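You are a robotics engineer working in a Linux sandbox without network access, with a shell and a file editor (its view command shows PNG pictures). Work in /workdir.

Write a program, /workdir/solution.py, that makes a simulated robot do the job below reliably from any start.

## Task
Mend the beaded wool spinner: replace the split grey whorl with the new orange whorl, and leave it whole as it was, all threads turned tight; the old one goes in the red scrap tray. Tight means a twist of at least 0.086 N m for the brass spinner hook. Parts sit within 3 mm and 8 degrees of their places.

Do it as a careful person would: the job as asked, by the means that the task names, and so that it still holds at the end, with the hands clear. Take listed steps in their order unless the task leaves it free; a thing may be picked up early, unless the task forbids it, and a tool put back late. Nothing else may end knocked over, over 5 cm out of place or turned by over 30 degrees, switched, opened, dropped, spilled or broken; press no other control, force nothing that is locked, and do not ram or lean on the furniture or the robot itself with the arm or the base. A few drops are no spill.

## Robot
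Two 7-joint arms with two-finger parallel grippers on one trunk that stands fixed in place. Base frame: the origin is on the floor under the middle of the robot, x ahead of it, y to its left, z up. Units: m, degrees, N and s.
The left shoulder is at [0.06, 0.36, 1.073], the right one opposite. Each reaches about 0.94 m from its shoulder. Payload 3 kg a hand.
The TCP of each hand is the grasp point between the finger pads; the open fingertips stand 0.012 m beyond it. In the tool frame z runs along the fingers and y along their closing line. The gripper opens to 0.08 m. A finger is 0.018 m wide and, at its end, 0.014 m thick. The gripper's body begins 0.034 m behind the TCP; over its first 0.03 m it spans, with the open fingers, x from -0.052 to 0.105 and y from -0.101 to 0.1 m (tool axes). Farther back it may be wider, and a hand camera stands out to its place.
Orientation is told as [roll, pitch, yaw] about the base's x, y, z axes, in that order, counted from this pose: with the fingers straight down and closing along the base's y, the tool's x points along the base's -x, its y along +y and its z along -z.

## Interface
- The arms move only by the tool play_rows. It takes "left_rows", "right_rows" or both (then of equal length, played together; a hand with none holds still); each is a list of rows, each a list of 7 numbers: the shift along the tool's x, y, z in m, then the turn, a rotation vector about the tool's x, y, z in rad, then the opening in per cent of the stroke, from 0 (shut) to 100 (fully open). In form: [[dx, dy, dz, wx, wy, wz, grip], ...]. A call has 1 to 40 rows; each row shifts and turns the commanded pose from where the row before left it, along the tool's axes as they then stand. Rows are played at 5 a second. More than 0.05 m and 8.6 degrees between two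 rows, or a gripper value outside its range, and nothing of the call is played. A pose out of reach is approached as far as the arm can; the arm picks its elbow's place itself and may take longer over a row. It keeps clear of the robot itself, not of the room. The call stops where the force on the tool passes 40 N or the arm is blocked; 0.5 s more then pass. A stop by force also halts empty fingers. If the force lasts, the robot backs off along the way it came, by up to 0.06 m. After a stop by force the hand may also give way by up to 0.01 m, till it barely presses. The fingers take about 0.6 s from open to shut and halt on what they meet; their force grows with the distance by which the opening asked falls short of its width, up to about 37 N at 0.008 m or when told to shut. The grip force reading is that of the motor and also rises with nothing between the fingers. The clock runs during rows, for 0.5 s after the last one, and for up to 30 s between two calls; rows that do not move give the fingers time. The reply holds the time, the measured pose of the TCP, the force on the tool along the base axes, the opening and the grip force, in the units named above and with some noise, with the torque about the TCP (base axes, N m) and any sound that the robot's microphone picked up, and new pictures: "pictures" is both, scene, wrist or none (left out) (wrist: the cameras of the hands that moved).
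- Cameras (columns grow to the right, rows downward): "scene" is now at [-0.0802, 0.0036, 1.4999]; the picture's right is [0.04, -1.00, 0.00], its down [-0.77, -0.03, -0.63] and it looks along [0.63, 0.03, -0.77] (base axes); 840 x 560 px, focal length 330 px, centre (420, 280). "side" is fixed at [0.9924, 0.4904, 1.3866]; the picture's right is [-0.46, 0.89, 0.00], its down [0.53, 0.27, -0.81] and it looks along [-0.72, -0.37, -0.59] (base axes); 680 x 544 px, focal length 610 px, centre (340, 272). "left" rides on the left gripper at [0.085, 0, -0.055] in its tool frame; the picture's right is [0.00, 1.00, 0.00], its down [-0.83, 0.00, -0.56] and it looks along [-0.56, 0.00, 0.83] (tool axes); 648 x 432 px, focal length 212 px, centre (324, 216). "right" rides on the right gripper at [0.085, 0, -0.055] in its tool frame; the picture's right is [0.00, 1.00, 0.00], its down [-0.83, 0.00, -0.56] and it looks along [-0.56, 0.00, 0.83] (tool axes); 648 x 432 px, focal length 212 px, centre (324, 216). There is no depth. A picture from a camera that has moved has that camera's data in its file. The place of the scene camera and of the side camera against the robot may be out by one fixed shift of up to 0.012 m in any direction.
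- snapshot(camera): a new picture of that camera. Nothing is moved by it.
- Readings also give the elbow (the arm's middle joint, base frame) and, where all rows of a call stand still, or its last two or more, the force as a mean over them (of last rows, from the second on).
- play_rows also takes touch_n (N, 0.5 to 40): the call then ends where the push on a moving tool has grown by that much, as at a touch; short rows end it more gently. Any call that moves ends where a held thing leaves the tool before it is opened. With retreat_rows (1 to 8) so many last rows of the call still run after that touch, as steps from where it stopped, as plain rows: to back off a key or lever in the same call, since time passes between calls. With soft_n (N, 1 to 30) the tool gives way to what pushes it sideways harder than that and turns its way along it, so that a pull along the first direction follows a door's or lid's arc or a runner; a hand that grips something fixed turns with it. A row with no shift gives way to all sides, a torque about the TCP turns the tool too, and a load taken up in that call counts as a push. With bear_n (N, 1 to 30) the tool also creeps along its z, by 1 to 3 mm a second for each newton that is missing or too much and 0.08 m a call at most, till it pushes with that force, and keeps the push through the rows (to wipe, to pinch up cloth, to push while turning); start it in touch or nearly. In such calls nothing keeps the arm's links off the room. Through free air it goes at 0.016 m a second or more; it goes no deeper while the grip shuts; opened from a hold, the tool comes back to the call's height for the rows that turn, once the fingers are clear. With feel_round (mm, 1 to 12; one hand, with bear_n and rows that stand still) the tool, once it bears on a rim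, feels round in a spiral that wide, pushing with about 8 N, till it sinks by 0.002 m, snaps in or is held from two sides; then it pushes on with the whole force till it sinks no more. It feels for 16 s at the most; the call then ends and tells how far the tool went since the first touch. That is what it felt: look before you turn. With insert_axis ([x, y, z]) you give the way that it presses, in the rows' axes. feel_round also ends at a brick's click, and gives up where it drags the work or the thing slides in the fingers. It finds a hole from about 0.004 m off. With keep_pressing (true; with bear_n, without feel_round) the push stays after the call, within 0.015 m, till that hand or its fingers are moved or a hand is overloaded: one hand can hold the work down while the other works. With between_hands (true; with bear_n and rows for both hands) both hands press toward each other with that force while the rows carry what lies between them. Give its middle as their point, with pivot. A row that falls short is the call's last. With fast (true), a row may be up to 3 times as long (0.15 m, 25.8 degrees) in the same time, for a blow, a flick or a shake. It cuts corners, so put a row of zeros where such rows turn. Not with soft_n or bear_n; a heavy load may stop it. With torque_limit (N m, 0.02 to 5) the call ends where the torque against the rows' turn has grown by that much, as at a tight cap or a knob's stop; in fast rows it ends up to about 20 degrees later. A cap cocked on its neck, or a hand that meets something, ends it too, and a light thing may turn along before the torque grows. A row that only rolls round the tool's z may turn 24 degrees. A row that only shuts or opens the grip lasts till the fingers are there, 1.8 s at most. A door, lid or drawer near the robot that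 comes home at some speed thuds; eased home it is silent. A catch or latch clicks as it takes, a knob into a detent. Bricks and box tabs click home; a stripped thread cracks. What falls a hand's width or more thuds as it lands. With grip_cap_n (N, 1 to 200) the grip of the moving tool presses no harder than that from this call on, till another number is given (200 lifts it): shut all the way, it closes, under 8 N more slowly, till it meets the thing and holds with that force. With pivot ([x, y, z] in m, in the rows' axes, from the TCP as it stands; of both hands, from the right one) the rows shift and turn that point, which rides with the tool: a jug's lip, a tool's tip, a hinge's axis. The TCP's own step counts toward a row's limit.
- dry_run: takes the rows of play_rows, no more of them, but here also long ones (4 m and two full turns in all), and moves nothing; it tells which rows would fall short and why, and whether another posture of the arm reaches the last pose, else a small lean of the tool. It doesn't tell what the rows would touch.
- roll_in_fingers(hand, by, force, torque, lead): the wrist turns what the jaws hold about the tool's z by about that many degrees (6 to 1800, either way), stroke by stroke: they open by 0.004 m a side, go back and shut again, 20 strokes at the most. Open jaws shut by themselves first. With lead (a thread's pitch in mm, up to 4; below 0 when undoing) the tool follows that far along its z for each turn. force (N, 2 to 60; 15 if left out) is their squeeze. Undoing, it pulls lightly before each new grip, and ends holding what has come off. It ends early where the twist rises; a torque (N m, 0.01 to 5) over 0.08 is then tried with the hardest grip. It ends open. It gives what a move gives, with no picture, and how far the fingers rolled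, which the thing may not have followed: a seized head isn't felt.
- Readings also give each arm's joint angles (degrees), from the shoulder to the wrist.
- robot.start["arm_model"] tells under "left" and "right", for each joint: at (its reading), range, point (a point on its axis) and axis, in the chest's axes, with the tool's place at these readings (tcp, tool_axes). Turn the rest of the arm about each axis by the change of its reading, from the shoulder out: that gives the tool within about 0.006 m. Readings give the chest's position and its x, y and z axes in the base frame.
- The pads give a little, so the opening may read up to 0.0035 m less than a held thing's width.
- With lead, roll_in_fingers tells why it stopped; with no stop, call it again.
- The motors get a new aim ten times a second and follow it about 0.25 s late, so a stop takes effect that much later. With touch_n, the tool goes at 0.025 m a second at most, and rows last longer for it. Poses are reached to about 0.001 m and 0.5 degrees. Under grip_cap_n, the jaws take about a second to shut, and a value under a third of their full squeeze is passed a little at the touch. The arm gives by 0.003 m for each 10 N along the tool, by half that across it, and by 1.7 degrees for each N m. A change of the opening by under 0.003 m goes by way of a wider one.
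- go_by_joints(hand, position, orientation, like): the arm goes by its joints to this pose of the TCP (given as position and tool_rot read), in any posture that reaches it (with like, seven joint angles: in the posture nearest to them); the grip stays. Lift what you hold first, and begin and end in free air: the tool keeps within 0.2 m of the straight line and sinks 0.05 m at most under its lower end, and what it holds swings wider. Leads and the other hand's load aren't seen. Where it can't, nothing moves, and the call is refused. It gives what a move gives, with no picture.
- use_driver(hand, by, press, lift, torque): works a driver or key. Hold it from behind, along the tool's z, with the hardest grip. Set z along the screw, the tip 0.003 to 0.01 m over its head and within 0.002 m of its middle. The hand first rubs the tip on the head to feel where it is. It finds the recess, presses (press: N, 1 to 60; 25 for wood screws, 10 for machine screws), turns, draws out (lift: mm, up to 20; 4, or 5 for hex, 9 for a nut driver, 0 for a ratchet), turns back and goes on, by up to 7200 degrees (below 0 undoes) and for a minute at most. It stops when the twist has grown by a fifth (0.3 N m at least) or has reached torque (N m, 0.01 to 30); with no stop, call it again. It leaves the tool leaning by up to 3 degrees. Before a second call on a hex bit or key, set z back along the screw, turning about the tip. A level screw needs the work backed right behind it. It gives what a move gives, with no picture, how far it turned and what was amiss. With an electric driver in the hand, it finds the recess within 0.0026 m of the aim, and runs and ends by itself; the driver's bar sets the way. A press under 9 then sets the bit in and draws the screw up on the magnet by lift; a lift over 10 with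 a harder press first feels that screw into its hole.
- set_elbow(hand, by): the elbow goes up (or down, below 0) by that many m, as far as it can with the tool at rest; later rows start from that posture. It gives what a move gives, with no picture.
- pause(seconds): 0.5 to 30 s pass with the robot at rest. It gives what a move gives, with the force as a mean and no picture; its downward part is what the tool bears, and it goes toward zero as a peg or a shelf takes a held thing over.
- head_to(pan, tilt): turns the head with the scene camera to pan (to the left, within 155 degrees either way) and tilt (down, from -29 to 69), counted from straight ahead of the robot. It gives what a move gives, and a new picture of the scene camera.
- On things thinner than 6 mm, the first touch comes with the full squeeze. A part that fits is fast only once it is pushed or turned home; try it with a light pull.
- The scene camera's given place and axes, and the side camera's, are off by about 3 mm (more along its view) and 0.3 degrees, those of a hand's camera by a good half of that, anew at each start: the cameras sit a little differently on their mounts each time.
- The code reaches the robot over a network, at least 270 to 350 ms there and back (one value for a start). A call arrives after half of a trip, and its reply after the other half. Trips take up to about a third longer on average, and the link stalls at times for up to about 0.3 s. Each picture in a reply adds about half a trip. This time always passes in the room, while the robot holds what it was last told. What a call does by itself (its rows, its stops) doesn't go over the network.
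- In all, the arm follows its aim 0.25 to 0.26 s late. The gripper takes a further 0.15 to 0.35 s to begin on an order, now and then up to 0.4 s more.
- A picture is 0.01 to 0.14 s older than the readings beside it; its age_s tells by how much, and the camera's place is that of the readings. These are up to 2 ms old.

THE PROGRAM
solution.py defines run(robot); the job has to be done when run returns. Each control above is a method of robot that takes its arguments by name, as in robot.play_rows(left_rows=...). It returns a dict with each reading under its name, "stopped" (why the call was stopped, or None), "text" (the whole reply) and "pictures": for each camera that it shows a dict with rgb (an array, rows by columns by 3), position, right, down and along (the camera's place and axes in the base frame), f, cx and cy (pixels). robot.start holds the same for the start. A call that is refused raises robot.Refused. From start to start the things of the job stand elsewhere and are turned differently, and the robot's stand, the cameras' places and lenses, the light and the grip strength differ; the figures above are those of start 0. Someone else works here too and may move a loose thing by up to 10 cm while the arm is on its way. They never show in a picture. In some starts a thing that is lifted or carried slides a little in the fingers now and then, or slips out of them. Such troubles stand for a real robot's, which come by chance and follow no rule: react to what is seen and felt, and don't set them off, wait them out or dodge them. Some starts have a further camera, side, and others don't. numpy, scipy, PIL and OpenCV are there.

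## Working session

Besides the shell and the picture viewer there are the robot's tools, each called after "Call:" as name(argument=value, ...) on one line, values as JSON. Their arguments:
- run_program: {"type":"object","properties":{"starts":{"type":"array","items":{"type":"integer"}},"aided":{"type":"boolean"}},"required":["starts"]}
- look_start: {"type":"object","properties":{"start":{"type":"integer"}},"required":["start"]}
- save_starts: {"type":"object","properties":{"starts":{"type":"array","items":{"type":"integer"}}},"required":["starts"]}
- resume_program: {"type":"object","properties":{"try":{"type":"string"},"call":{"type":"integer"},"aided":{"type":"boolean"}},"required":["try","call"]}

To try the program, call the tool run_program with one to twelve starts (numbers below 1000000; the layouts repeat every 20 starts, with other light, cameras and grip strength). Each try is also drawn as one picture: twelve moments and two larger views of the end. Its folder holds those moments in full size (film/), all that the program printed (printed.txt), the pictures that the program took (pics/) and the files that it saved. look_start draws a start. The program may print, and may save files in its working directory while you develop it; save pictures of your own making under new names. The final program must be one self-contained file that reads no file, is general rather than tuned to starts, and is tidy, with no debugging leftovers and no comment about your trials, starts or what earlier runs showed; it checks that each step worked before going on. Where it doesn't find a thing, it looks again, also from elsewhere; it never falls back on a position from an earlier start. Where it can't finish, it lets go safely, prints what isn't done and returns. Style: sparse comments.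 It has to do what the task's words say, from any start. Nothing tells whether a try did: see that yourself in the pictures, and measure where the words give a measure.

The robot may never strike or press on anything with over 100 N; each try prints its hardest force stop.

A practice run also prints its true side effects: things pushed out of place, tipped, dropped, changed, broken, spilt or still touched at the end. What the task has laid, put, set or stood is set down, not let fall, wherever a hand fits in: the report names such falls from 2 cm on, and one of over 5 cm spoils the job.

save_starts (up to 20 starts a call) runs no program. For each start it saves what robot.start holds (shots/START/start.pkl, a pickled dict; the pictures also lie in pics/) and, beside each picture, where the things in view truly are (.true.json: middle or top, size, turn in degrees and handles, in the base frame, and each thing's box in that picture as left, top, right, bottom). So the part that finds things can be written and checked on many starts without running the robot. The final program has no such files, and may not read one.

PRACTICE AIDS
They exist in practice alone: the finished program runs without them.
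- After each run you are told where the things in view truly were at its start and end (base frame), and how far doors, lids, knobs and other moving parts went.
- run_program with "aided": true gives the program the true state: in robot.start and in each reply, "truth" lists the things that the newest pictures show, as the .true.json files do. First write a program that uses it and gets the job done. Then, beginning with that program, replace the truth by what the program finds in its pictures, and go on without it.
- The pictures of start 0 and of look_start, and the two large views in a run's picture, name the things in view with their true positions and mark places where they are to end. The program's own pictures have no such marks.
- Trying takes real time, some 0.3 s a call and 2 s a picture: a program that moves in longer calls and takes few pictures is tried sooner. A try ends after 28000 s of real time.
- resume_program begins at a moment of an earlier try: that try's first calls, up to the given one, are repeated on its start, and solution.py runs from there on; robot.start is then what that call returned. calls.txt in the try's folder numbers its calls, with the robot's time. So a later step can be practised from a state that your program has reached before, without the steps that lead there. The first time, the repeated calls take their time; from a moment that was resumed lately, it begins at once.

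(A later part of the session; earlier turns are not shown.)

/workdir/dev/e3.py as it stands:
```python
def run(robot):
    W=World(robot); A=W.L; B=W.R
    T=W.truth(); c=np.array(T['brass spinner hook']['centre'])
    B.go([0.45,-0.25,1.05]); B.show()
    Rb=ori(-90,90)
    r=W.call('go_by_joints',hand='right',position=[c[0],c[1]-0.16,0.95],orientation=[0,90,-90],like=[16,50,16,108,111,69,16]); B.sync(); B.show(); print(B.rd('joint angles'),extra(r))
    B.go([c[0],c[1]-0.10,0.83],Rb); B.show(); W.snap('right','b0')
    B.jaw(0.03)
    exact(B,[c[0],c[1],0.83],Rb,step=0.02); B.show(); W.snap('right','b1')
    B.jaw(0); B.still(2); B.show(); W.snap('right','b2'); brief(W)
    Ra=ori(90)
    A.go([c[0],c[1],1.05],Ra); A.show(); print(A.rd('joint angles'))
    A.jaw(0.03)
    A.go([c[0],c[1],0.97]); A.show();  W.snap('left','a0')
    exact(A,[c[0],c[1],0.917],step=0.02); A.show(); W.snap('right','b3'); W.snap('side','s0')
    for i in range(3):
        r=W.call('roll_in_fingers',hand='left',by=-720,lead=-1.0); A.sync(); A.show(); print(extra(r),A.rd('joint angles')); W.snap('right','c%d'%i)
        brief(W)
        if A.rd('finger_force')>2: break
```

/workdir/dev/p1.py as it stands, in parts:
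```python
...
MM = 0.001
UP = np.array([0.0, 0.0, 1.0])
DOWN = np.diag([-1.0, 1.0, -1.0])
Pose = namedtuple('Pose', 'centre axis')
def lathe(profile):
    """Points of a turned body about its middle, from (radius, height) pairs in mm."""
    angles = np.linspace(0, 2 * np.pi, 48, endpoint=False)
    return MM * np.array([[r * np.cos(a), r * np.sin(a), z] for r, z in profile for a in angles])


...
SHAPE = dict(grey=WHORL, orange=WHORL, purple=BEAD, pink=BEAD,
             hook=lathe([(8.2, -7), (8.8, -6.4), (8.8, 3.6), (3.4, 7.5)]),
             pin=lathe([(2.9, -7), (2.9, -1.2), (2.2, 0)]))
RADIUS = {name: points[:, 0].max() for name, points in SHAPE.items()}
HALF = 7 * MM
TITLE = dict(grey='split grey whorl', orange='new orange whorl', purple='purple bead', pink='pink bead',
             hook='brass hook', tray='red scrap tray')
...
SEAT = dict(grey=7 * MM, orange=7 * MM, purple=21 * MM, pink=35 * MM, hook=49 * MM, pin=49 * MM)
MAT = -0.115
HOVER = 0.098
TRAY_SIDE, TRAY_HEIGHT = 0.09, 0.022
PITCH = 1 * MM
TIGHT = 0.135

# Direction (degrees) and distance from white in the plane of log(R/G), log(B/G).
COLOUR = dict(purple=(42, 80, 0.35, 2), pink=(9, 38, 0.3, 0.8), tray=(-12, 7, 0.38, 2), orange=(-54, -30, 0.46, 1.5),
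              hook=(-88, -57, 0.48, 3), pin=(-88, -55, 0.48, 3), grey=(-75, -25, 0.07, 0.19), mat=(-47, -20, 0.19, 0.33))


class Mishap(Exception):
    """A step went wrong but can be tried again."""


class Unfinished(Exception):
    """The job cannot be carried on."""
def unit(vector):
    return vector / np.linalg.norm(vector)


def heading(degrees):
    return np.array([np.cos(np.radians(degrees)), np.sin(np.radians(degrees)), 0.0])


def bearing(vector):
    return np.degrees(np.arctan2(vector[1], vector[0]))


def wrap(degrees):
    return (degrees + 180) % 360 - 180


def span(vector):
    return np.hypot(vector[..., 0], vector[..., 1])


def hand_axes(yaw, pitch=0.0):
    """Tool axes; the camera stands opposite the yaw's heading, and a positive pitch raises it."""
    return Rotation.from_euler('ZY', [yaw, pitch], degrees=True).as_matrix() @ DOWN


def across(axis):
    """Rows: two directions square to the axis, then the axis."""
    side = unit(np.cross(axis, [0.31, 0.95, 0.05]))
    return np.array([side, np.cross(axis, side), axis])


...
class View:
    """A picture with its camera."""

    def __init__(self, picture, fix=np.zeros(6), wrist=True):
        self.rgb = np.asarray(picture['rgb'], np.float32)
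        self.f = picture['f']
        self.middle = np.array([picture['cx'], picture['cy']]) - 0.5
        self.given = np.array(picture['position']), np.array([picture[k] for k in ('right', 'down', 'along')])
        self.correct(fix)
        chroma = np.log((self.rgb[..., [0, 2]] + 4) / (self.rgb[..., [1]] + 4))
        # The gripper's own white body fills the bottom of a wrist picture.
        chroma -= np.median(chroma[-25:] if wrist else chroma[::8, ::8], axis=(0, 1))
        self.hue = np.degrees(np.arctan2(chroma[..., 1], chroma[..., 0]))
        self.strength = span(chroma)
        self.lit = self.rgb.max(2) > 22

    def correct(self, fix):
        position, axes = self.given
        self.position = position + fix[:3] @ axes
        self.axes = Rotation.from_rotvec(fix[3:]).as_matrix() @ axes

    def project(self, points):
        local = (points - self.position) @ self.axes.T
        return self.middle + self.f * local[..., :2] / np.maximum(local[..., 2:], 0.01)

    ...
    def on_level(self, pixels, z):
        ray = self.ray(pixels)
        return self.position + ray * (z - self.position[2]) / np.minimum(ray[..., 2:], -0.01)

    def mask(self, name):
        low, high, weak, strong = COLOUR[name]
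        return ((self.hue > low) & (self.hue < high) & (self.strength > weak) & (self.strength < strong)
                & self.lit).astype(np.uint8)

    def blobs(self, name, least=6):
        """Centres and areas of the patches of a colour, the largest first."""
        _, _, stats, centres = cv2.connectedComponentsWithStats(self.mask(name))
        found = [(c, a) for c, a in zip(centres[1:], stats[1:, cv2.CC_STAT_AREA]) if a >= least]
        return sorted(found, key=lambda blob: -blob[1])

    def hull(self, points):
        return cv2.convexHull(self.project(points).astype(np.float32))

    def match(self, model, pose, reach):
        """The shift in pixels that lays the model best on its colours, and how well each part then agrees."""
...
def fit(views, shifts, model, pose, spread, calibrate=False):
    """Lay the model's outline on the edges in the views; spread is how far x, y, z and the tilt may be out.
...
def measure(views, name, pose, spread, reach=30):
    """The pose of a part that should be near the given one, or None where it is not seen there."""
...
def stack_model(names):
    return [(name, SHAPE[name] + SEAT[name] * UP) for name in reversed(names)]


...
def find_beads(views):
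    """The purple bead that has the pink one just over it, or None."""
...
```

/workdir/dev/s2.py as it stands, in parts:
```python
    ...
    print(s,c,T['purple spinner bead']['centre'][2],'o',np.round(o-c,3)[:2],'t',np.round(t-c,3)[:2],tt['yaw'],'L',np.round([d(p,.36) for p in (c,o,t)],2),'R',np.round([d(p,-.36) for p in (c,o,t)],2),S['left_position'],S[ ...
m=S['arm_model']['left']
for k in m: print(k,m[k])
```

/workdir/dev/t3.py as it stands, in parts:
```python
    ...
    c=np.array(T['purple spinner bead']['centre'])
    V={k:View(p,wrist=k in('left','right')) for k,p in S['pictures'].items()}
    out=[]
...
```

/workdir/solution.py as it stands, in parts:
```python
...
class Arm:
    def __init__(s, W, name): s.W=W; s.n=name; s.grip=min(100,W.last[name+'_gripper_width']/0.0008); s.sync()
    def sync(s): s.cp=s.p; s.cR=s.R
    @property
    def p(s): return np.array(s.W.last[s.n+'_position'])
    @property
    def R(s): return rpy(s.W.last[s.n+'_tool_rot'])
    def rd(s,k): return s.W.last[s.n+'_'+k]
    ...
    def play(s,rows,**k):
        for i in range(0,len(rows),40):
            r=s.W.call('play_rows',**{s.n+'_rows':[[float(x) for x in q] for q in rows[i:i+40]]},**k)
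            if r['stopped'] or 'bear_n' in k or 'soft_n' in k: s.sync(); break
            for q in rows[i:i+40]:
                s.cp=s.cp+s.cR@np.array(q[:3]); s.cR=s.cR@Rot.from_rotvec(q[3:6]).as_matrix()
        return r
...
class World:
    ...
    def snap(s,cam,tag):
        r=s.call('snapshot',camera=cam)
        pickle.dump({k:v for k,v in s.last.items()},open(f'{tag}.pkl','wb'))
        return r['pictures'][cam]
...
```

```bash
cd /workdir; python - <<'E'
s=open('dev/p1.py').read()
a=s.index("# Direction (degrees)"); b=s.index("class Mishap")
s=s[:a]+'''# Direction (degrees) and distance from white in the plane of log(R/G), log(B/G), then brightness against the mat.
COLOUR = dict(purple=(42, 80, 0.35, 2, 0.2, 9), pink=(9, 38, 0.3, 0.8, 0.5, 9), tray=(-12, 7, 0.36, 2, 0.3, 9),
              orange=(-54, -30, 0.46, 1.5, 0.95, 9), hook=(-88, -57, 0.45, 3, 0.25, 9), pin=(-88, -55, 0.45, 3, 0.25, 9),
              grey=(-65, -25, 0.085, 0.195, 0.4, 1.6), mat=(-45, -24, 0.2, 0.31, 0.55, 1.35))
MAT_TINT = np.exp([0.2, 0.0, -0.14])


'''+s[b:]
a=s.index("    def __init__(self, picture"); b=s.index("    def correct")
s=s[:a]+'''    def __init__(self, picture, fix=np.zeros(6), mat=None):
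        self.rgb = np.asarray(picture['rgb'], np.float32)
        self.f = picture['f']
        self.middle = np.array([picture['cx'], picture['cy']]) - 0.5
        self.given = np.array(picture['position']), np.array([picture[k] for k in ('right', 'down', 'along')])
        self.correct(fix)
        if mat is None:
            bright = self.rgb[self.rgb.min(2) > np.percentile(self.rgb.min(2), 85)]
            mat = 0.55 * MAT_TINT * np.median(bright, axis=0)
        balanced = (self.rgb + 4) * MAT_TINT / (mat + 4)
        chroma = np.log(balanced[..., [0, 2]] / balanced[..., [1]])
        self.hue = np.degrees(np.arctan2(chroma[..., 1], chroma[..., 0]))
        self.strength = span(chroma)
        self.brightness = self.rgb.max(2) / mat.max()

'''+s[b:]
a=s.index("    def mask(self"); b=s.index("    def blobs")
s=s[:a]+'''    def mask(self, name):
        limits = np.reshape(COLOUR[name], (3, 2))
        values = self.hue, self.strength, self.brightness
        return np.uint8(np.all([(value > low) & (value < high) for value, (low, high) in zip(values, limits)], 0))

    def sample(self, image, points):
        """The image's values at a grid of points in the room."""
        pixels = np.float32(self.project(points))
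        return cv2.remap(image, pixels[..., 0], pixels[..., 1], cv2.INTER_LINEAR)

'''+s[b:]
open('dev/p1.py','w').write(s)
s=open('dev/t3.py').read().replace(",wrist=k in('left','right')","")
open('dev/t3.py','w').write(s)
E
cat > dev/p2.py <<'E'


def tray_pose(view, centre, reach):
    """The tray's middle and turn, and how well they agree with the picture."""
    corners = [(x * (half - 0.004 * (k == 0)), y * (half - 0.004 * (k == 1)), z)
               for half, z in ((TRAY_SIDE / 2, TRAY_HEIGHT / 2), (TRAY_SIDE / 2 - 0.002, -TRAY_HEIGHT / 2))
               for x in (-1, 1) for y in (-1, 1) for k in (0, 1)]
    results = []
    for turn in range(0, 90, 3):
        points = Rotation.from_euler('z', turn, degrees=True).apply(corners) @ across(UP).T
        shift, score = view.match([('tray', points)], Pose(centre, UP), reach)
        results.append((view.on_level(view.project(centre) + shift, centre[2]), turn, score[0]))
    return max(results, key=lambda result: result[2])


def hand_clearance(position, axes, opening, balls):
    """The least gap between balls (x, y, z, radius) and a hand that comes in along its fingers."""
    half = opening / 2
    # Middle and half width in x, the same in |y|, and the front face in z.
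    blocks = np.array([(0, 0.009, half + 0.007, 0.007, 0.012), (0, 0.011, half + 0.016, 0.013, -0.008),
                       (0, 0.032, 0, 0.102, -0.034), (0.027, 0.079, 0, 0.022, -0.034),
                       (0, 0.047, 0, 0.09, -0.095)])
    x, y, z = ((balls[:, :3] - position) @ axes).T[..., None]
    outside = np.maximum([np.abs(x - blocks[:, 0]) - blocks[:, 1], np.abs(np.abs(y) - blocks[:, 2]) - blocks[:, 3],
                          z - blocks[:, 4]], 0)
    return np.min(np.linalg.norm(outside, axis=0) - balls[:, 3:])


class Arm:
    """One arm, and the pose that it was last told to take."""

    def __init__(self, robot, readings, side):
        self.robot, self.readings, self.side = robot, readings, side
        self.sign = 1 if side == 'left' else -1
        self.shoulder = np.add(readings['chest position'], readings['arm_model'][side]['point'][0])
        self.opening = min(self.width, 0.08)
        self.take_reading(0.0)

    @property
    def position(self):
        return np.array(self.readings[self.side + '_position'])

    @property
    def axes(self):
        return Rotation.from_euler('xyz', self.readings[self.side + '_tool_rot'], degrees=True).as_matrix() @ DOWN

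    @property
    def width(self):
        return self.readings[self.side + '_gripper_width']

    def take_reading(self, near_yaw):
        self.aim, self.aim_axes = self.position, self.axes
        self.yaw = near_yaw + wrap(bearing(self.aim_axes[:, 1]) - 90 - near_yaw)
        fingers = self.aim_axes[:, 2]
        self.pitch = np.degrees(np.arctan2(-fingers @ heading(self.yaw), -fingers[2]))

    def yaw_range(self, point):
        """The lowest and highest yaw that the wrist allows over this point."""
        return sorted(bearing(point - self.shoulder) + self.sign * np.array([-192, 102]))

    def wrist(self, position, axes):
        flange = position - 0.209 * axes[:, 2]
        inward = self.shoulder - flange
        return flange + 0.088 * unit(inward - (inward @ axes[:, 2]) * axes[:, 2])

    def overreach(self, position, axes):
        return np.linalg.norm(self.wrist(position, axes) - self.shoulder) - 0.711

    def call(self, name, **arguments):
        reply = getattr(self.robot, name)(**arguments)
        self.readings.update(reply)
        return reply

    def move(self, goal, yaw=None, pitch=None, step=0.04, turn=7.5, **options):
        """Go straight to a pose; tells why the arm was stopped, if it was."""
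        start = np.array([*self.aim, self.yaw, self.pitch])
        end = np.array([*goal, self.yaw if yaw is None else yaw, self.pitch if pitch is None else pitch])
        count = int(max(np.linalg.norm((end - start)[:3]) / step, span((end - start)[3:]) / turn)) + 1
        path = np.linspace(start, end, count + 1)[1:]
        for first in range(0, count, 40):
            rows, from_yaw = [], self.yaw
            for point in path[first:first + 40]:
                axes = hand_axes(*point[3:])
                rows.append([*(point[:3] - self.aim) @ self.aim_axes,
                             *Rotation.from_matrix(self.aim_axes.T @ axes).as_rotvec()])
                self.aim, self.aim_axes, self.yaw, self.pitch = point[:3], axes, point[3], point[4]
            stopped = self.play(rows, (from_yaw + self.yaw) / 2, **options)
            if stopped:
                return stopped
        return None

    def play(self, rows, near_yaw, **options):
        rows = [[*map(float, row), float(self.opening / 0.0008)] for row in rows]
        stopped = self.call('play_rows', **{self.side + '_rows': rows}, **options)['stopped']
        if stopped or 'bear_n' in options:
            self.take_reading(near_yaw)
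        return stopped

    def spin(self, by, lead=0.0, turn=24, **options):
        """Roll the upright hand, rising by the lead for each turn to the left."""
        count = int(abs(by) / turn) + 1
        self.yaw += by
        self.aim = self.aim - self.aim_axes[:, 2] * lead * by / 360
        self.aim_axes = self.aim_axes @ Rotation.from_euler('z', -by, degrees=True).as_matrix()
        row = [0, 0, -lead * by / 360 / count, 0, 0, -np.radians(by / count)]
        return self.play([row] * count, self.yaw - by / 2, **options)

    def settle(self, goal, within=0.5 * MM):
        """Close in on a point by the measured pose."""
        for gain in (0.9, 0.7, 0.6, 0.5, 0.5):
            miss = goal - self.position
            if span(miss) < within and abs(miss[2]) < 1.4 * within:
                break
            if np.linalg.norm(miss) > 0.01:
                raise Mishap('the hand does not get to its place')
            self.move(self.aim + gain * miss)

    def jaws(self, opening, force=200):
        self.opening = opening
        self.play([[0] * 6], self.yaw, grip_cap_n=force)

    def swing(self, position, yaw, pitch, like):
        """Change to another posture through free air."""
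        self.call('go_by_joints', hand=self.side, position=position.tolist(),
                  orientation=[0.0, float(pitch), float(wrap(yaw))], like=like)
        self.take_reading(yaw)
E
cat > dev/p3.py <<'E'


class Job:
    def __init__(self, robot):
        self.robot = robot
        self.readings = dict(robot.start)
        self.worker, self.holder = (Arm(robot, self.readings, side) for side in ('left', 'right'))
        self.fix, self.mat_colour = np.zeros(6), None
        self.collar = None
        self.stack = ['grey', 'purple', 'pink', 'hook']
        self.loose = {}
        self.tray = None
        self.free_spots = []
        self.held = self.grasp = None
        self.rest_posture = None

    # Moving

    def go(self, goal, yaw=None, pitch=None, **options):
        stopped = self.worker.move(goal, yaw, pitch, **options)
        self.check_hold()
        if stopped:
            raise Mishap(f'the hand was stopped ({stopped})')

    def touch(self, goal, force, step):
        """Move the working hand until it meets something; tells whether it did."""
        stopped = self.worker.move(goal, step=step, touch_n=force)
        self.check_hold()
        return bool(stopped)

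    def check_hold(self):
        if self.held and self.worker.width < RADIUS[self.held]:
            self.held = None
            raise Mishap('it is no longer in the fingers')

    def rise(self):
        """Back out along the fingers to the height that clears the spindle."""
        arm = self.worker
        lack = self.collar[2] + HOVER - arm.aim[2]
        if lack > 3 * MM:
            back = UP if span(arm.aim - self.collar) < 0.02 else -arm.aim_axes[:, 2]
            self.go(arm.aim + back * lack / back[2], step=0.025)

    def travel(self, goal, yaw, pitch=0.0):
        """Go over everything to a pose, coming in along the fingers."""
        back = -hand_axes(yaw, pitch)[:, 2]
        lack = max(self.collar[2] + HOVER - goal[2], 0)
        self.rise()
        self.go(goal + back * lack / back[2], yaw, pitch)
        if lack:
            self.go(goal, touch_n=8)

    def obstacles(self, leave_out):
        column = [(z, 0.005) for z in np.arange(MAT, SEAT['pin'] - 0.004, 0.004)]
        column += [(MAT, 0.023), (MAT + 0.015, 0.019), (MAT + 0.03, 0.014), (-0.004, 0.01)]
        balls = [(*self.collar + z * UP, radius) for z, radius in column]
        parts = {name: Pose(self.collar + SEAT[name] * UP, UP) for name in self.stack} | self.loose
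        for name, pose in parts.items():
            if name in leave_out:
                continue
            ring = [(RADIUS[name] - 0.009) * heading(angle) for angle in range(0, 360, 20)]
            wire = [z * UP for z in (0.008, 0.016, 0.022)] if name == 'hook' else []
            balls += [(*pose.centre + point @ across(pose.axis), 0.009) for point in ring + wire]
        if self.tray and 'tray' not in leave_out:
            centre, turn = self.tray
            balls += [(*centre + 0.043 * heading(side) + along * heading(side + 90) + 0.008 * UP, 0.003)
                      for side in turn + np.arange(0, 360, 90) for along in np.linspace(-0.043, 0.043, 14)]
        return np.array(balls)

    def plan(self, point, offset, opening, leave_out, pitches, facing=None, every=10):
        """The yaw and pitch that bring a point of the hand to a place with the most room, and that room."""
        arm, balls = self.worker, self.obstacles(leave_out)
        low, high = arm.yaw_range(point)
        yaws = np.arange(low if facing is None else low + (facing - low) % every, high, every)
        tip = self.collar + SEAT['pin'] * UP
        choices = []
        for pitch in pitches:
            for yaw in yaws:
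                axes = hand_axes(yaw, pitch)
                position = point - axes @ offset
                if arm.overreach(position, axes) > 0:
                    continue
                wrist = arm.wrist(position, axes)
                room = min(hand_clearance(position, axes, opening, balls),
                           max(wrist[2] - tip[2] - 0.05, span(wrist - tip) - 0.12))
                merit = min(room, 0.011) + 0.05 * min(room, 0.03) - 3e-4 * abs(pitch) - 4e-6 * abs(yaw - arm.yaw)
                choices.append((merit, yaw, pitch, room))
        return max(choices)[1:] if choices else (None, None, -1.0)

    # Looking

    def look(self, arm=None):
        arm = arm or self.worker
        return View(arm.call('snapshot', camera=arm.side)['pictures'][arm.side], self.fix, self.mat_colour)

    def find_spindle(self):
        views = [View(picture) for picture in self.readings['pictures'].values()]
        bead = find_beads(views)
        for pan, ahead, yaw in ((0, 0.4, 0), (30, 0.55, 60), (-30, 0.55, -60)):
            if bead is not None:
                break
            for arm in (self.worker, self.holder):
                arm.move([ahead, arm.sign * 0.25, 1.2], yaw, 0)
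                views.append(self.look(arm))
            views.append(View(self.worker.call('head_to', pan=pan, tilt=45)['pictures']['scene']))
            bead = find_beads(views)
        if bead is None:
            raise Unfinished('the spinner was not found')
        self.collar = bead - SEAT['purple'] * UP
        far = [arm.overreach(bead + 0.03 * UP, DOWN) for arm in (self.worker, self.holder)]
        if far[0] > max(far[1], -0.02):
            self.worker, self.holder = self.holder, self.worker
        self.holder.move(self.rest_place(), 0, 0)

    def calibrate(self):
        """Measure the spindle from all round; that also shows how the camera sits on the hand."""
        arm, model = self.worker, stack_model(self.stack)
        outward = bearing(self.collar - arm.shoulder)
        self.travel(self.collar + 0.13 * UP, outward + arm.sign * 50)
        views = []
        for turn, pitch in ((50, 0), (0, -20), (-30, 0), (-90, 22), (-90, -20), (-120, 0), (-185, 0)):
            goal, yaw = self.collar + 0.088 * UP, outward + arm.sign * turn
            if arm.overreach(goal, hand_axes(yaw, pitch)) < 0.005:
                self.go(goal, yaw, pitch)
                views.append(self.look())
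        pose = Pose(self.collar, UP)
        for _ in range(2):
            matches = [view.match(model, pose, 40) for view in views]
            good = [(view, shift) for view, (shift, scores) in zip(views, matches) if scores.mean() > 0.35]
            if len(good) < 4:
                raise Mishap('the spinner is not where it was seen')
            pose, share, self.fix = fit(*zip(*good), model, pose, (0.02, 0.02, 0.02, 0.01), calibrate=True)
        if share < 0.35:
            raise Mishap('the spinner is not seen clearly')
        self.collar = pose.centre
        ring = self.collar + MAT * UP + lathe([(45, 0), (55, 0), (65, 0)])[None]
        colours = np.vstack([view.sample(view.rgb, ring)[0] for view in views])
        self.mat_colour = np.median(colours[colours.max(1) > 0], axis=0)

    def survey(self, yaw=None, shift=np.zeros(3)):
        """Look down on the board from two places, and note the loose parts, the tray and the free spots."""
        arm = self.worker
        yaw = np.clip(arm.yaw if yaw is None else yaw, *arm.yaw_range(self.collar) + np.array([15, -15]))
        views = []
        for side in (-0.07, 0.07):
            goal = self.collar + shift + 0.16 * UP - 0.045 * heading(yaw) + side * heading(yaw + 90)
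            goal -= heading(bearing(goal - arm.shoulder)) * max(arm.overreach(goal, DOWN) + 0.02, 0)
            self.travel(goal, yaw)
            views.append(self.look())
        level = self.collar[2] + MAT
        self.loose = {}
        for name in ('grey', 'orange', 'purple', 'pink', 'hook'):
            if name not in self.stack and name != self.held:
                pose = self.spot(views, name, level + HALF)
                if pose:
                    self.loose[name] = pose
        trays = [tray_pose(view, view.on_level(pixel, level + TRAY_HEIGHT / 2), 12)
                 for view in views for pixel, _ in view.blobs('tray', 400)[:2]]
        trays = [tray for tray in trays if tray[2] > 0.4 and span(tray[0] - self.collar) < 0.45]
        self.tray = max(trays, key=lambda tray: tray[2])[:2] if trays else None
        self.map_mat(views)

    def spot(self, views, name, level):
        """The likeliest place of a part that lies on the table."""
        found = []
        for view in views:
            for pixel, area in view.blobs(name, 12)[:25]:
                pose = Pose(view.on_level(pixel, level), UP)
                size = area / max(cv2.contourArea(view.hull(pose.centre + SHAPE[name])), 1)
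                if 0.035 < span(pose.centre - self.collar) < 0.5 and 0.3 < size < 1.8:
                    scores = [other.match([(name, SHAPE[name])], pose, 7)[1][0] for other in views]
                    found.append((sum(scores), max(scores), len(found), pose))
        _, score, _, pose = max(found, default=(0, 0, 0, None))
        return pose if score > 0.4 else None

    def map_mat(self, views):
        cell = 0.002
        steps = np.arange(-0.2, 0.2, cell)
        grid = self.collar + np.stack([*np.meshgrid(steps, steps), np.full((len(steps),) * 2, MAT)], -1)
        bare = np.uint8(np.max([view.sample(np.float32(cv2.medianBlur(view.mask('mat'), 3)), grid) for view in views], 0) > 0.5)
        _, patches = cv2.connectedComponents(bare, connectivity=4)
        near = patches[(span(grid - self.collar) < 0.07) & (bare > 0)]
        room = cell * cv2.distanceTransform(np.uint8(patches == np.bincount(near, minlength=2)[1:].argmax() + 1), cv2.DIST_L2, 5)
        merit = np.minimum(room - 0.008, span(grid - self.collar) - 0.068)[::3, ::3].ravel()
        order = np.argsort(-merit)[:np.sum(merit > 0.006)]
        self.free_spots = list(grid[::3, ::3].reshape(-1, 3)[order])

    def sight(self, name, yaw=None, pitch=0.0):
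        """Measure the pin or the spindle's top part from two sides; None where it is not there."""
        arm = self.worker
        low, high = arm.yaw_range(self.collar)
        yaw = np.clip(arm.yaw if yaw is None else yaw, low, high)
        pose = Pose(self.collar + SEAT[name] * UP, UP)
        views = []
        for turn in (yaw + (80 if yaw < (low + high) / 2 else -80), yaw):
            self.travel(self.collar + HOVER * UP + (0.02 if self.held else -0.01) * heading(turn), turn, pitch)
            views.append(self.look())
        pose = measure(views, name, pose, (0.02, 0.02, 0.0003 if name == 'pin' else 0.005, 0.01), reach=40)
        if pose:
            # The shaft can lean a little in its foot; anything more is a shift of the board.
            off = (pose.centre - self.collar) * [1, 1, 0]
            self.collar = self.collar + off * max(1 - 0.003 / max(span(off), 1e-6), 0)
        return pose

    def find(self, name):
        """Look for a part: where it ought to be, then on the spindle and further round the table."""
        low, high = self.worker.yaw_range(self.collar)
        further = [(yaw, 0.08 * heading(yaw)) for yaw in np.linspace(low + 20, high - 20, 4)]
        for place in ['spindle'] * (name in self.stack) + [(None, np.zeros(3)), 'spindle'] + further:
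            if name in self.stack:
                self.stack.remove(name)
            if place == 'spindle':
                pose = self.sight(name)
                if pose and span(pose.centre - self.collar) < 0.006 and pose.centre[2] > self.collar[2]:
                    self.stack.append(name)
                    return pose
            else:
                self.survey(*place)
                if name in self.loose:
                    return self.loose[name]
        raise Unfinished(f'the {TITLE[name]} was not found')

    # Handling

    def close_on(self, name, pose):
        arm = self.worker
        arm.jaws(0)
        if abs(arm.width + 0.001 - 2 * RADIUS[name]) > 0.004:
            raise Mishap('the fingers did not close on it')
        self.note_grasp(name, pose)

    def note_grasp(self, name, pose):
        arm = self.worker
        pose = measure([self.look()], name, pose, (0.003, 0.003, 0.0002, 0.003)) or pose
        self.held = name
        self.grasp = Pose((pose.centre - arm.position) @ arm.axes * [1, 0, 1], unit(pose.axis @ arm.axes * [1, 0, 1]))
        self.loose.pop(name, None)

    def draw_off(self, name, pose):
        """Lift the top part off the spindle."""
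        arm = self.worker
        arm.jaws(2 * RADIUS[name] + 0.014)
        goal = pose.centre + DEPTH[name] * UP
        self.travel(goal + 0.002 * UP, arm.yaw)
        arm.settle(goal)
        self.close_on(name, pose)
        if self.touch(arm.aim + (self.collar[2] + SEAT['pin'] + 0.012 - pose.centre[2]) * UP, 8, 0.004):
            self.let_go()
            raise Mishap('it does not come off the pin')
        self.stack.remove(name)

    def pick_up(self, name, pose):
        """Take a part from the table, measuring it on the way in."""
        arm = self.worker
        offset, opening = DEPTH[name] * UP, 2 * RADIUS[name] + 0.014
        arm.jaws(opening)
        yaw, pitch, room = self.plan(pose.centre, offset, opening, [name], (0, -6, -12, -18, 10, 20))
        if room < 0.002:
            raise Mishap('there is no room for the hand')
        axes = hand_axes(yaw, pitch)
        self.travel(pose.centre - axes @ (offset + 0.11 * UP), yaw, pitch)
        views = []
        for distance in (0.03, 0.002):
            views.append(self.look())
            pose = measure(views, name, pose, (0.01, 0.01, 0.004, 0.05 if RADIUS[name] > 0.02 else 0.003), reach=14)
            if pose is None:
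                raise Mishap('it is no longer where it was seen')
            self.go(pose.centre - axes @ (offset + distance * UP), touch_n=6)
        views.append(self.look())
        pose = measure(views, name, pose, (0.003, 0.003, 0.003, 0.05 if RADIUS[name] > 0.02 else 0.003), reach=6)
        if pose is None:
            raise Mishap('it is no longer where it was seen')
        arm.settle(pose.centre - axes @ offset)
        self.close_on(name, pose)
        self.go(arm.aim + 0.006 * UP, step=0.003)

    def level_pitch(self):
        """The hand's pitch at which the held part is upright."""
        return float(np.degrees(np.arctan2(self.grasp.axis[0], -self.grasp.axis[2])))

    def let_go(self, gap=0.01):
        self.held = None
        self.worker.jaws(min(self.worker.width + gap, 0.08))

    def set_down(self, centre, gap=0.01):
        """Lower the held part from just over its place until it rests, and let go."""
        arm = self.worker
        goal = centre - arm.aim_axes @ self.grasp.centre
        if not self.touch(goal + 0.008 * UP, 3, 0.01):
            arm.settle(goal + 0.008 * UP, MM)
            if not self.touch(arm.aim - 0.025 * UP, 2, 0.0008):
                raise Mishap('there is nothing under it')
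        if arm.position[2] > goal[2] + 0.008:
            raise Mishap('something is in the way')
        self.let_go(gap)
        self.go(arm.aim - 0.02 * arm.aim_axes[:, 2], step=0.008)

    def park(self):
        """Stand the held part on a free spot of the mat."""
        name, pitch = self.held, float(np.clip(self.level_pitch(), -18, 35))
        for _ in range(2):
            for spot in self.free_spots[:150:3]:
                centre = spot + HALF * UP
                yaw, _, room = self.plan(centre, self.grasp.centre, 2 * RADIUS[name] + 0.014, [name], [pitch])
                if room > 0.007:
                    self.travel(centre - hand_axes(yaw, pitch) @ (self.grasp.centre + 0.06 * UP), yaw, pitch)
                    view = self.look()
                    if view.sample(np.float32(view.mask('mat')), spot + lathe([(4, 0), (12, 0)])[None]).mean() > 0.6:
                        return self.set_down(centre)
                    break
            self.survey()
        raise Mishap('there is no free spot for it')

    def scrap(self):
        """Lay the held whorl in the tray, with the fingers toward two of its corners."""
        for _ in range(4):
            if self.tray is None:
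                self.survey(self.worker.yaw + (120 if self.worker.yaw < np.mean(self.worker.yaw_range(self.collar)) else -120))
                continue
            centre, turn = self.tray
            level = self.level_pitch()
            yaw, pitch, room = self.plan(centre, self.grasp.centre, 0.06, ['tray', self.held],
                                         level + np.array([0, -6, 6, -12, 12, -18, 18]), facing=turn + 45, every=90)
            if room < 0.002:
                raise Mishap('there is no room for the hand at the tray')
            self.travel(centre - hand_axes(yaw, pitch) @ (self.grasp.centre + 0.13 * UP), yaw, pitch)
            seen, seen_turn, score = tray_pose(self.look(), centre, 60)
            self.tray = (seen, seen_turn) if score > 0.4 else None
            if self.tray and span(seen - centre) < 0.008 and abs(wrap(4 * (seen_turn - turn))) < 4 * 10:
                self.go(seen - hand_axes(yaw, pitch) @ (self.grasp.centre + 0.05 * UP), yaw + wrap(4 * (seen_turn - turn)) / 4)
                return self.set_down(seen, gap=0.008)
        raise Mishap('the tray was not found')

    def find_pin(self):
        arm = self.worker
        pitch = self.level_pitch()
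        low, high = arm.yaw_range(self.collar)
        yaws = [yaw for yaw in np.arange(low, high, 10)
                if arm.overreach(self.collar + 0.06 * UP, hand_axes(yaw, pitch)) < 0.005]
        pin = self.sight('pin', min(yaws or [arm.yaw], key=lambda yaw: abs(yaw - arm.yaw)), pitch)
        if pin is None:
            raise Mishap('the pin is not seen')
        return pin.centre

    def peck(self, tip, depth):
        """Lower the held part gently over the pin; tells how far under its tip the part's foot got."""
        arm = self.worker
        foot = self.grasp.centre - HALF * self.grasp.axis
        goal = tip + 0.002 * UP - arm.aim_axes @ foot
        self.touch(goal + MM * UP, 3, 0.01)
        arm.settle(goal, 0.4 * MM)
        self.touch(arm.aim - (depth + 0.002) * UP, 2.5, 0.0005)
        return tip[2] - (arm.position + arm.axes @ foot)[2]

    def thread_on(self):
        """Put the held part over the pin and take it down to its seat."""
        arm, name = self.worker, self.held
        for _ in range(2):
            tip = self.find_pin()
            for offset in SEARCH:
                if self.peck(tip + hand_axes(arm.yaw) @ offset, 0.007) > 0.004:
                    seat = self.collar[2] + SEAT[name] - (arm.axes @ self.grasp.centre)[2]
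                    self.touch(arm.aim + (seat + 0.003 - arm.aim[2]) * UP, 5, 0.003)
                    self.touch(arm.aim - 0.01 * UP, 3, 0.0008)
                    self.let_go()
                    self.stack.append(name)
                    return
                self.go(arm.aim + 0.003 * UP)
        self.park()
        raise Mishap('it does not go over the pin')

    def bring(self, name, put, arrived):
        """Take a part from wherever it is and put it somewhere, until it is seen to be there."""
        for _ in range(14):
            try:
                if not self.held:
                    pose = self.find(name)
                    if arrived(name, pose):
                        return
                    (self.draw_off if name in self.stack else self.pick_up)(name, pose)
                put()
            except Mishap as mishap:
                print(f'{TITLE[name]}: {mishap}; trying again')
                self.recover()
        raise Unfinished(f'the {TITLE[name]} could not be put in its place')

    def recover(self):
        if not self.held:
            self.worker.jaws(min(max(self.worker.width + 0.01, 0.034), 0.08))
        self.withdraw_holder()

    def is_off(self, name, pose):
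        return name not in self.stack

    def is_scrapped(self, name, pose):
        return name in self.loose and self.tray is not None and span(pose.centre - self.tray[0]) < 0.021

    def is_seated(self, name, pose):
        return name in self.stack and abs(pose.centre[2] - self.collar[2] - SEAT[name]) < 0.002

    # Steadying the shaft and turning the hook

    def rest_place(self):
        return np.array([0.35, self.holder.sign * 0.33, 1.15])

    def holder_yaw(self):
        return bearing(self.collar - self.holder.shoulder) + self.holder.sign * (180 - 38)

    def steady(self, by_collar):
        """Grip the shaft from the side: by its collar against a firm twist, or lower down, out of the way."""
        arm, yaw = self.holder, self.holder_yaw()
        height, pitch, short, width = (-0.012, 96, 0.002, 0.0185) if by_collar else (-0.033, 90, 0, 0.0078)
        goal = self.collar + height * UP + short * heading(yaw)
        arm.jaws(0.04)
        if self.rest_posture is None:
            self.rest_posture = list(self.readings[arm.side + '_joint angles'])
            arm.swing(self.collar + 0.2 * heading(yaw) + 0.09 * UP, yaw, 90, SIDE_POSTURE)
            arm.move(goal + 0.05 * heading(yaw), yaw, pitch, step=0.03)
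        if arm.move(goal, yaw, pitch, step=0.01, touch_n=8):
            raise Mishap('the steadying hand met something')
        arm.settle(goal)
        arm.jaws(0)
        if abs(arm.width - width) > 0.005:
            raise Mishap('the steadying hand missed the shaft')

    def withdraw_holder(self):
        arm = self.holder
        if self.rest_posture is not None:
            arm.jaws(0.04)
            arm.move(arm.aim + 0.05 * heading(arm.yaw), step=0.02)
            arm.move(self.collar + 0.2 * heading(arm.yaw) + 0.09 * UP, pitch=90)
            arm.swing(self.rest_place(), 0, 0, self.rest_posture)
            self.rest_posture = None

    def stroke(self, centre, start, by, force, **options):
        """Grip the hook anew and turn it along its thread; above 0 undoes it."""
        arm = self.worker
        arm.jaws(HOOK_OPENING)
        arm.spin(start - arm.yaw)
        arm.settle(centre + DEPTH['hook'] * UP, 0.7 * MM)
        arm.jaws(0, force)
        if abs(arm.width + 0.001 - 2 * RADIUS['hook']) > 0.004:
            raise Mishap('the fingers did not close on it')
        return arm.spin(by, PITCH, **options)

    def reach_hook(self, yaw):
        """Measure the hook and come down round it."""
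        self.worker.jaws(HOOK_OPENING)
        pose = self.sight('hook', yaw)
        if pose is None:
            raise Mishap('it is not on the spindle')
        self.travel(pose.centre + (DEPTH['hook'] + 0.001) * UP, yaw)
        return pose.centre

    def unscrew(self):
        arm, middle = self.worker, self.holder_yaw()
        low, high = arm.yaw_range(self.collar)
        self.travel(self.collar + HOVER * UP, middle)
        self.steady(by_collar=True)
        centre = self.reach_hook(middle - 45)
        self.stroke(centre, middle - 45, 90, 200, turn=6)
        arm.spin(-45 * 0)
        arm.jaws(HOOK_OPENING)
        arm.spin(-45)
        self.steady(by_collar=False)
        centre = self.reach_hook(low)
        for turns in 0.25 + 0.8 * np.arange(1, 13):
            self.stroke(centre, low, 288, 20)
            centre = centre + 0.8 * PITCH * UP
            if turns > 6.3:
                arm.jaws(0)
                self.note_grasp('hook', Pose(centre, UP))
                before = arm.aim
                if not self.touch(before + 0.01 * UP, 5, 0.001):
                    self.stack.remove('hook')
                    return self.withdraw_holder()
                self.held = None
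                arm.move(before)
        raise Unfinished('the hook does not come off')

    def screw_on(self):
        """Start the held hook on the thread and run it down."""
        arm = self.worker
        low, high = arm.yaw_range(self.collar)
        self.travel(self.collar + HOVER * UP, self.holder_yaw())
        self.steady(by_collar=False)
        pin = self.sight('pin', high, self.level_pitch())
        if pin is None:
            raise Mishap('the pin is not seen')
        rim = self.peck(pin.centre + 0.003 * heading(arm.yaw + 90), 0.004)
        for offset in SEARCH:
            self.go(arm.aim + 0.003 * UP)
            if self.peck(pin.centre + hand_axes(arm.yaw) @ offset, 0.005) > rim + 0.0008:
                break
        else:
            raise Mishap('it does not go over the pin')
        arm.spin(-288, PITCH, turn=12, torque_limit=0.08)
        centre = arm.position + arm.axes @ self.grasp.centre
        self.held = None
        self.stack.append('hook')
        for _ in range(3):
            for _ in range(3):
                self.stroke(centre, high, -288, 20)
                centre = centre - min(0.8 * PITCH, centre[2] - self.collar[2] - SEAT['hook']) * UP
            centre = self.reach_hook(high)
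            if centre[2] < self.collar[2] + SEAT['hook'] + 0.0005:
                break

    def tighten(self):
        arm, middle = self.worker, self.holder_yaw()
        self.travel(self.collar + HOVER * UP, middle)
        self.steady(by_collar=True)
        centre = self.reach_hook(middle + 45)
        for _ in range(14):
            stopped = self.stroke(centre, middle + 45, -90, 200, turn=2.4, torque_limit=TIGHT)
            if stopped and middle + 45 - arm.yaw < 20:
                break
        else:
            raise Unfinished('the hook does not get tight')
        arm.jaws(HOOK_OPENING)
        self.rise()
        self.withdraw_holder()

    def mend(self):
        self.find_spindle()
        self.calibrate()
        self.find('orange')
        self.unscrew()
        for name in ('hook', 'pink', 'purple'):
            self.bring(name, self.park, self.is_off)
        self.bring('grey', self.scrap, self.is_scrapped)
        for name in ('orange', 'purple', 'pink'):
            self.bring(name, self.thread_on, self.is_seated)
        self.bring('hook', self.screw_on, self.is_seated)
        self.tighten()


def run(robot):
    Job(robot).mend()
E
python - <<'E'
s=open('/workdir/dev/p1.py').read()
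s=s.replace("TIGHT = 0.135\n","""TIGHT = 0.135

# How far beyond the TCP a part's middle is gripped; the fingertips then end just over its foot.
DEPTH = dict(grey=9 * MM, orange=9 * MM, purple=7 * MM, pink=7 * MM, hook=7 * MM)
HOOK_OPENING = 0.027
SEARCH = MM * np.array([(x, y, 0) for x, y in ((0, 0), (0, 0), (1, 0), (-1, 0), (0, 0.9), (0, -0.9), (2, 0), (-2, 0))])
SIDE_POSTURE = [10, 50, 15, 110, 105, 72, 17]
""")
open('/workdir/dev/p1.py','w').write(s)
E
cat > dev/dbg.py <<'E'


# ---- practice-only tracing
import time as _time, pickle as _pickle, functools as _ft, traceback as _tb
np.set_printoptions(suppress=True, precision=4, linewidth=220)
_S = dict(calls=0, pics=0, truth={}, job=None, t0=_time.time())
_KEY = dict(hook='brass spinner hook', pink='pink spinner bead', purple='purple spinner bead', grey='split grey whorl',
            orange='new orange whorl', tray='red scrap tray', shaft='spinner shaft', board='brown mending board')
def _fmt(x):
    if isinstance(x, Pose): return f'P({x.centre} {np.degrees(x.axis[:2]).round(1)})'
    if isinstance(x, float): return f'{x:.4f}'
    if isinstance(x, (tuple, list)) and len(x) < 6: return '(' + ','.join(_fmt(a) for a in x) + ')'
    if callable(x): return getattr(x, '__name__', '?')
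    return str(x)[:70]
def _truth(*names):
    return ' '.join(f"[{n} {t['centre']} y{t['yaw']} t{t['tilt']}]" for n in names for t in [_S['truth'].get(_KEY.get(n))] if t)
class _Tap:
    def __init__(s, r): s._r = r; s.start = r.start; s.Refused = r.Refused
    def __getattr__(s, name):
        def f(**k):
            r = getattr(s._r, name)(**k); _S['calls'] += 1
            if name == 'snapshot':
                _S['pics'] += 1
                if 'truth' in r: _S['truth'] = {t['name']: t for t in r['truth']}
                j = _S['job']
                if SAVE: _pickle.dump(dict(pictures=r['pictures'], truth=r.get('truth'), fix=j.fix, mat=j.mat_colour, collar=j.collar, held=j.held, grasp=j.grasp and tuple(j.grasp),
                                  readings={a: b for a, b in {**j.readings, **r}.items() if a.startswith(('left_', 'right_'))}), open(f"q{_S['calls']:04d}.pkl", 'wb'))
            x = [l[:130] for l in r['text'].split('\n') if not l.startswith(('left_', 'right_', 'chest', 'head', 'time')) and 'joints allow' not in l]
            if name != 'snapshot' and (x or r['stopped']) and not (len(x) == 1 and 'touch' in x[0] and QUIET):
                print(f"      #{_S['calls']} t{r.get('time')} {name} stop={r['stopped']} {x}")
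            return r
        return f
def _trace(cls, name, before=False):
    g = getattr(cls, name)
    @_ft.wraps(g)
    def f(self, *a, **k):
        if before: print(f"#{_S['calls']} t{self.readings['time']} > {name}({','.join(_fmt(x) for x in a)})")
        if name in CHECKPOINT: _pickle.dump(_state(self), open(f"state{_S['calls']:04d}.pkl", 'wb'))
        r = g(self, *a, **k); w = self.worker
        extra = ''
        if name in ('sight', 'find', 'note_grasp'): extra = _truth(a[0] if a[0] != 'pin' else 'shaft')
        if name == 'note_grasp': extra += f' grasp {self.grasp.centre*1e3} lp {self.level_pitch():.1f} w {w.width}'
        if name == 'survey': extra = str({n: p.centre[:2].round(3).tolist() for n, p in self.loose.items()}) + f' tray {_fmt(self.tray)} spots {len(self.free_spots)}'
        if name == 'calibrate': extra = f'{self.collar} fix {self.fix*1e3} mat {self.mat_colour}'
        if name == 'peck': extra = f'off {((w.position + w.axes @ (self.grasp.centre - HALF*self.grasp.axis) - a[0])*1e3).round(1)} F {self.readings[w.side+"_contact_force"]}'
        if name == 'stroke': extra = f'yaw {w.yaw:.1f} p {w.position} w {w.width} F {self.readings[w.side+"_contact_force"]} M {self.readings[w.side+"_moment"]}'
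        if name == 'steady': extra = f'p {self.holder.position} w {self.holder.width} F {self.readings[self.holder.side+"_contact_force"]}'
        if not before or extra: print(f"  #{_S['calls']} {name}({','.join(_fmt(x) for x in a[:3])}) -> {_fmt(r)} {extra}")
        return r
    setattr(cls, name, f)
def _state(j):
    d = {k: v for k, v in j.__dict__.items() if k not in ('robot', 'readings', 'worker', 'holder')}
    d['loose'] = {n: tuple(p) for n, p in j.loose.items()}; d['grasp'] = j.grasp and tuple(j.grasp)
    return d, [{k: v for k, v in a.__dict__.items() if k not in ('robot', 'readings')} for a in (j.worker, j.holder)], {k: v for k, v in j.readings.items() if k not in ('pictures', 'truth')}
def _restore(robot, blob):
    d, arms, readings = _pickle.loads(blob)
    robot.start = {**readings, **robot.start}
    j = Job(robot); j.__dict__.update(d); j.loose = {n: Pose(*p) for n, p in j.loose.items()}; j.grasp = j.grasp and Pose(*j.grasp)
    j.worker.__dict__.update(arms[0]); j.holder.__dict__.update(arms[1]); return j
SAVE, QUIET, RESUME = True, True, None
CHECKPOINT = ('unscrew', 'bring', 'tighten', 'screw_on', 'thread_on')
for _n in ('bring', 'unscrew', 'screw_on', 'tighten', 'park', 'scrap', 'thread_on', 'pick_up', 'draw_off'): _trace(Job, _n, True)
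for _n in ('sight', 'survey', 'calibrate', 'note_grasp', 'peck', 'stroke', 'steady'): _trace(Job, _n)
_init = Job.__init__
def _new_init(self, robot): _init(self, robot); _S['job'] = self
Job.__init__ = _new_init
_run = run
def run(robot):
    try:
        if RESUME: _S['calls'] = RESUME[0]; RESUME[2](_restore(_Tap(robot), RESUME[1]))
        else: _run(_Tap(robot))
    except Exception: print(_tb.format_exc()[-900:])
    print('calls', _S['calls'], 'pics', _S['pics'], 'sim', _S['job'].readings['time'], 'real', round(_time.time() - _S['t0']))
E
cat > dev/mk.sh <<'E'
#!/bin/sh
cd /workdir; cat dev/p1.py dev/p2.py dev/p3.py > dev/full.py; cat dev/full.py dev/dbg.py $1 > solution.py; python -c "import solution"
E
chmod +x dev/mk.sh; dev/mk.sh; python dev/t3.py | cut -c1-200
```

```text
0 [-2. -1. -3.] [-1. -0. -4.] {'scene': [16], 'right': [53], 'left': [120], 'side': [105]} [1, 1, 1, 1]
1 [-1. -4. -5.] [-2. -2. -4.] {'scene': [26], 'right': [45], 'left': [104], 'side': [51]} [1, 1, 1, 1]
2 [-2. -1. -5.] [-2. -1. -5.] {'scene': [28], 'right': [57], 'left': [49], 'side': [40]} [1, 1, 1, 1]
3 [ 1.  4. -5.] [ 1.  5. -5.] {'scene': [19], 'right': [126], 'left': [89], 'side': [77]} [1, 1, 1, 1]
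4 [ 0. -0. -6.] [-3.  0. -2.] {'scene': [20], 'right': [143], 'left': [56], 'side': [99]} [1, 1, 1, 1]
5 [-1.  2. -6.] [ 1.  1. -6.] {'scene': [17], 'right': [126], 'left': [151], 'side': [66]} [1, 1, 1, 1]
6 [-1. -3. -7.] [ 0. -3. -8.] {'scene': [18], 'right': [42], 'left': [95], 'side': [87]} [1, 1, 1, 1]
7 [-4.  0. -2.] [-1. -0. -4.] {'scene': [22], 'right': [42], 'left': [50], 'side': [51]} [1, 1, 1, 1]
8 [-2. -1. -4.] [-2. -1. -5.] {'scene': [9], 'right': [103], 'left': [135], 'side': [153]} [1, 1, 1, 1]
9 [ 1.  0. -7.] [-1. -1. -5.] {'scene': [34], 'right': [57], 'left': [103], 'side': [86]} [1, 1, 1, 1]
10 [-1. -1. -3.] [ 1. -1. -4.] {'scene': [17], 'right': [83], 'left': [105], 'side': [47]} [1, 1, 1, 1]
11 [-2.  4. -6.] [-0.  3. -6.] {'scene': [22], 'right': [186], 'left': [61], 'side': [57]} [1, 1, 1, 1]
12 [-3. -5. -7.] [ 0. -4. -9.] {'scene': [24], 'right': [28], 'left': [45], 'side': [61]} [1, 1, 1, 1]
13 [-1.  3. -3.] [-0.  1. -4.] {'scene': [19], 'right': [86], 'left': [139], 'side': [57]} [1, 1, 1, 1]
14 [-2.  1. -4.] [-1.  0. -5.] {'scene': [13], 'right': [134], 'left': [76], 'side': [149]} [1, 1, 1, 1]
15 [-2.  3. -3.] [-0.  3. -3.] {'scene': [15], 'right': [74], 'left': [150], 'side': [60]} [1, 1, 1, 1]
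16 [-3. -4. -4.] [-1. -5. -5.] {'scene': [12], 'right': [43], 'left': [99], 'side': [55]} [1, 1, 1, 1]
17 [ 1. -0. -8.] [ 1. -1. -8.] {'scene': [29], 'right': [96], 'left': [88], 'side': [46]} [1, 1, 1, 1]
18 [-1. -1. -1.] [-2. -2.  0.] {'scene': [35], 'right': [72], 'left': [45], 'side': [56]} [1, 1, 1, 1]
19 [-3. -2. -4.] [-1.  1. -5.] {'scene': [23], 'right': [75], 'left': [37], 'side': [35]} [1, 1, 1, 1]
_start0 [0.21 0.18 0.24] [0.16 0.06] 0.62 [-0.41  0.94  2.87 -2.32  1.06  0.  ] [ 0.79  0.77  0.82 -0.13] [0.84 0.8  0.86 0.57] 0.3
     grey [ 0.23  0.11 -0.25]     purple [-0.01  0.06  0.12]     pink [ 0.45 -0.01 -2.94]     hook [ 0.1   0.   -0.22]
start12 [ 0.37  0.33 -0.3 ] [0.01 0.13] 0.59 [ 0.04  1.04  3.61 -1.89  1.07 -1.25] [0.78 0.66 0.37 0.58] [0.84 0.76 0.78 0.74] 0.3
     grey [-0.19  0.23  0.44]     purple [-0.13  0.1   0.36]     pink [-0.28  0.11 -2.1 ]     hook [-0.1   0.    0.18]
start15 [-0.4  -0.16  0.22] [0.09 0.02] 0.63 [-1.32  1.01  0.63  2.2   0.61 -0.  ] [ 0.77  0.73  0.79 -0.1 ] [0.81 0.76 0.82 0.64] 0.3
     grey [ 0.2   0.15 -0.09]     purple [-0.14  0.17  0.39]     pink [ 0.21 -0.12 -1.49]     hook [ 0.06 -0.02 -0.03]
start18 [-0.18  0.33  0.3 ] [ 0.17 -0.01] 0.58 [ 0.92 -0.65 -1.01 -0.2  -2.12 -1.38] [0.7  0.55 0.   0.29] [0.76 0.71 0.68 0.61] 0.3
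     grey None     purple [ 0.07 -0.1   0.22]     pink [-0.81 -0.19 -3.1 ]     hook [-0.05  0.    0.03]
start19 [ 0.28  0.33 -0.6 ] [-0.15 -0.18] 0.63 [ 1.19 -0.91 -3.79 -1.18  0.75  0.38] [ 0.62  0.67  0.57 -0.  ] [0.7  0.74 0.74 0.27] 0.3
     grey None     purple [-0.28 -0.08  0.28]     pink [-0.14  0.1  -0.1 ]     hook [0.08 0.12 0.2 ]
_start4 [-0.87 -0.17 -0.08] [0.18 0.22] 0.62 [ 1.13  0.22  0.8  -0.03  1.84  1.45] [0.77 0.69 0.77 0.28] [0.81 0.75 0.82 0.65] 0.3
     grey None     purple [-0.04  0.27  0.12]     pink [-0.09  0.05 -2.21]     hook [ 0.03  0.01 -0.08]
_start7 [ 0.89  0.27 -0.09] [-0.12  0.09] 0.57 [ 0.04 -1.1  -2.8   1.67 -1.6  -1.91] [0.71 0.63 0.3  0.08] [0.74 0.71 0.73 0.6 ] 0.3
     grey [ 0.23 -0.11 -0.13]     purple [-0.14 -0.1   0.11]     pink [-0.04  0.1  -0.2 ]     hook [ 0.07  0.09 -0.13]
_start8 [ 1.11  0.11 -0.06] [ 0.07 -0.01] 0.63 [ 1.18 -0.12  3.03  0.45  3.1   0.3 ] [0.73 0.79 0.71 0.  ] [0.82 0.83 0.85 0.38] 0.3
     grey [-0.25  0.24  0.39]     purple [ 0.01  0.1  -0.2 ]     pink [-0.04  0.04 -0.28]     hook [-0.05  0.02  0.07]
```

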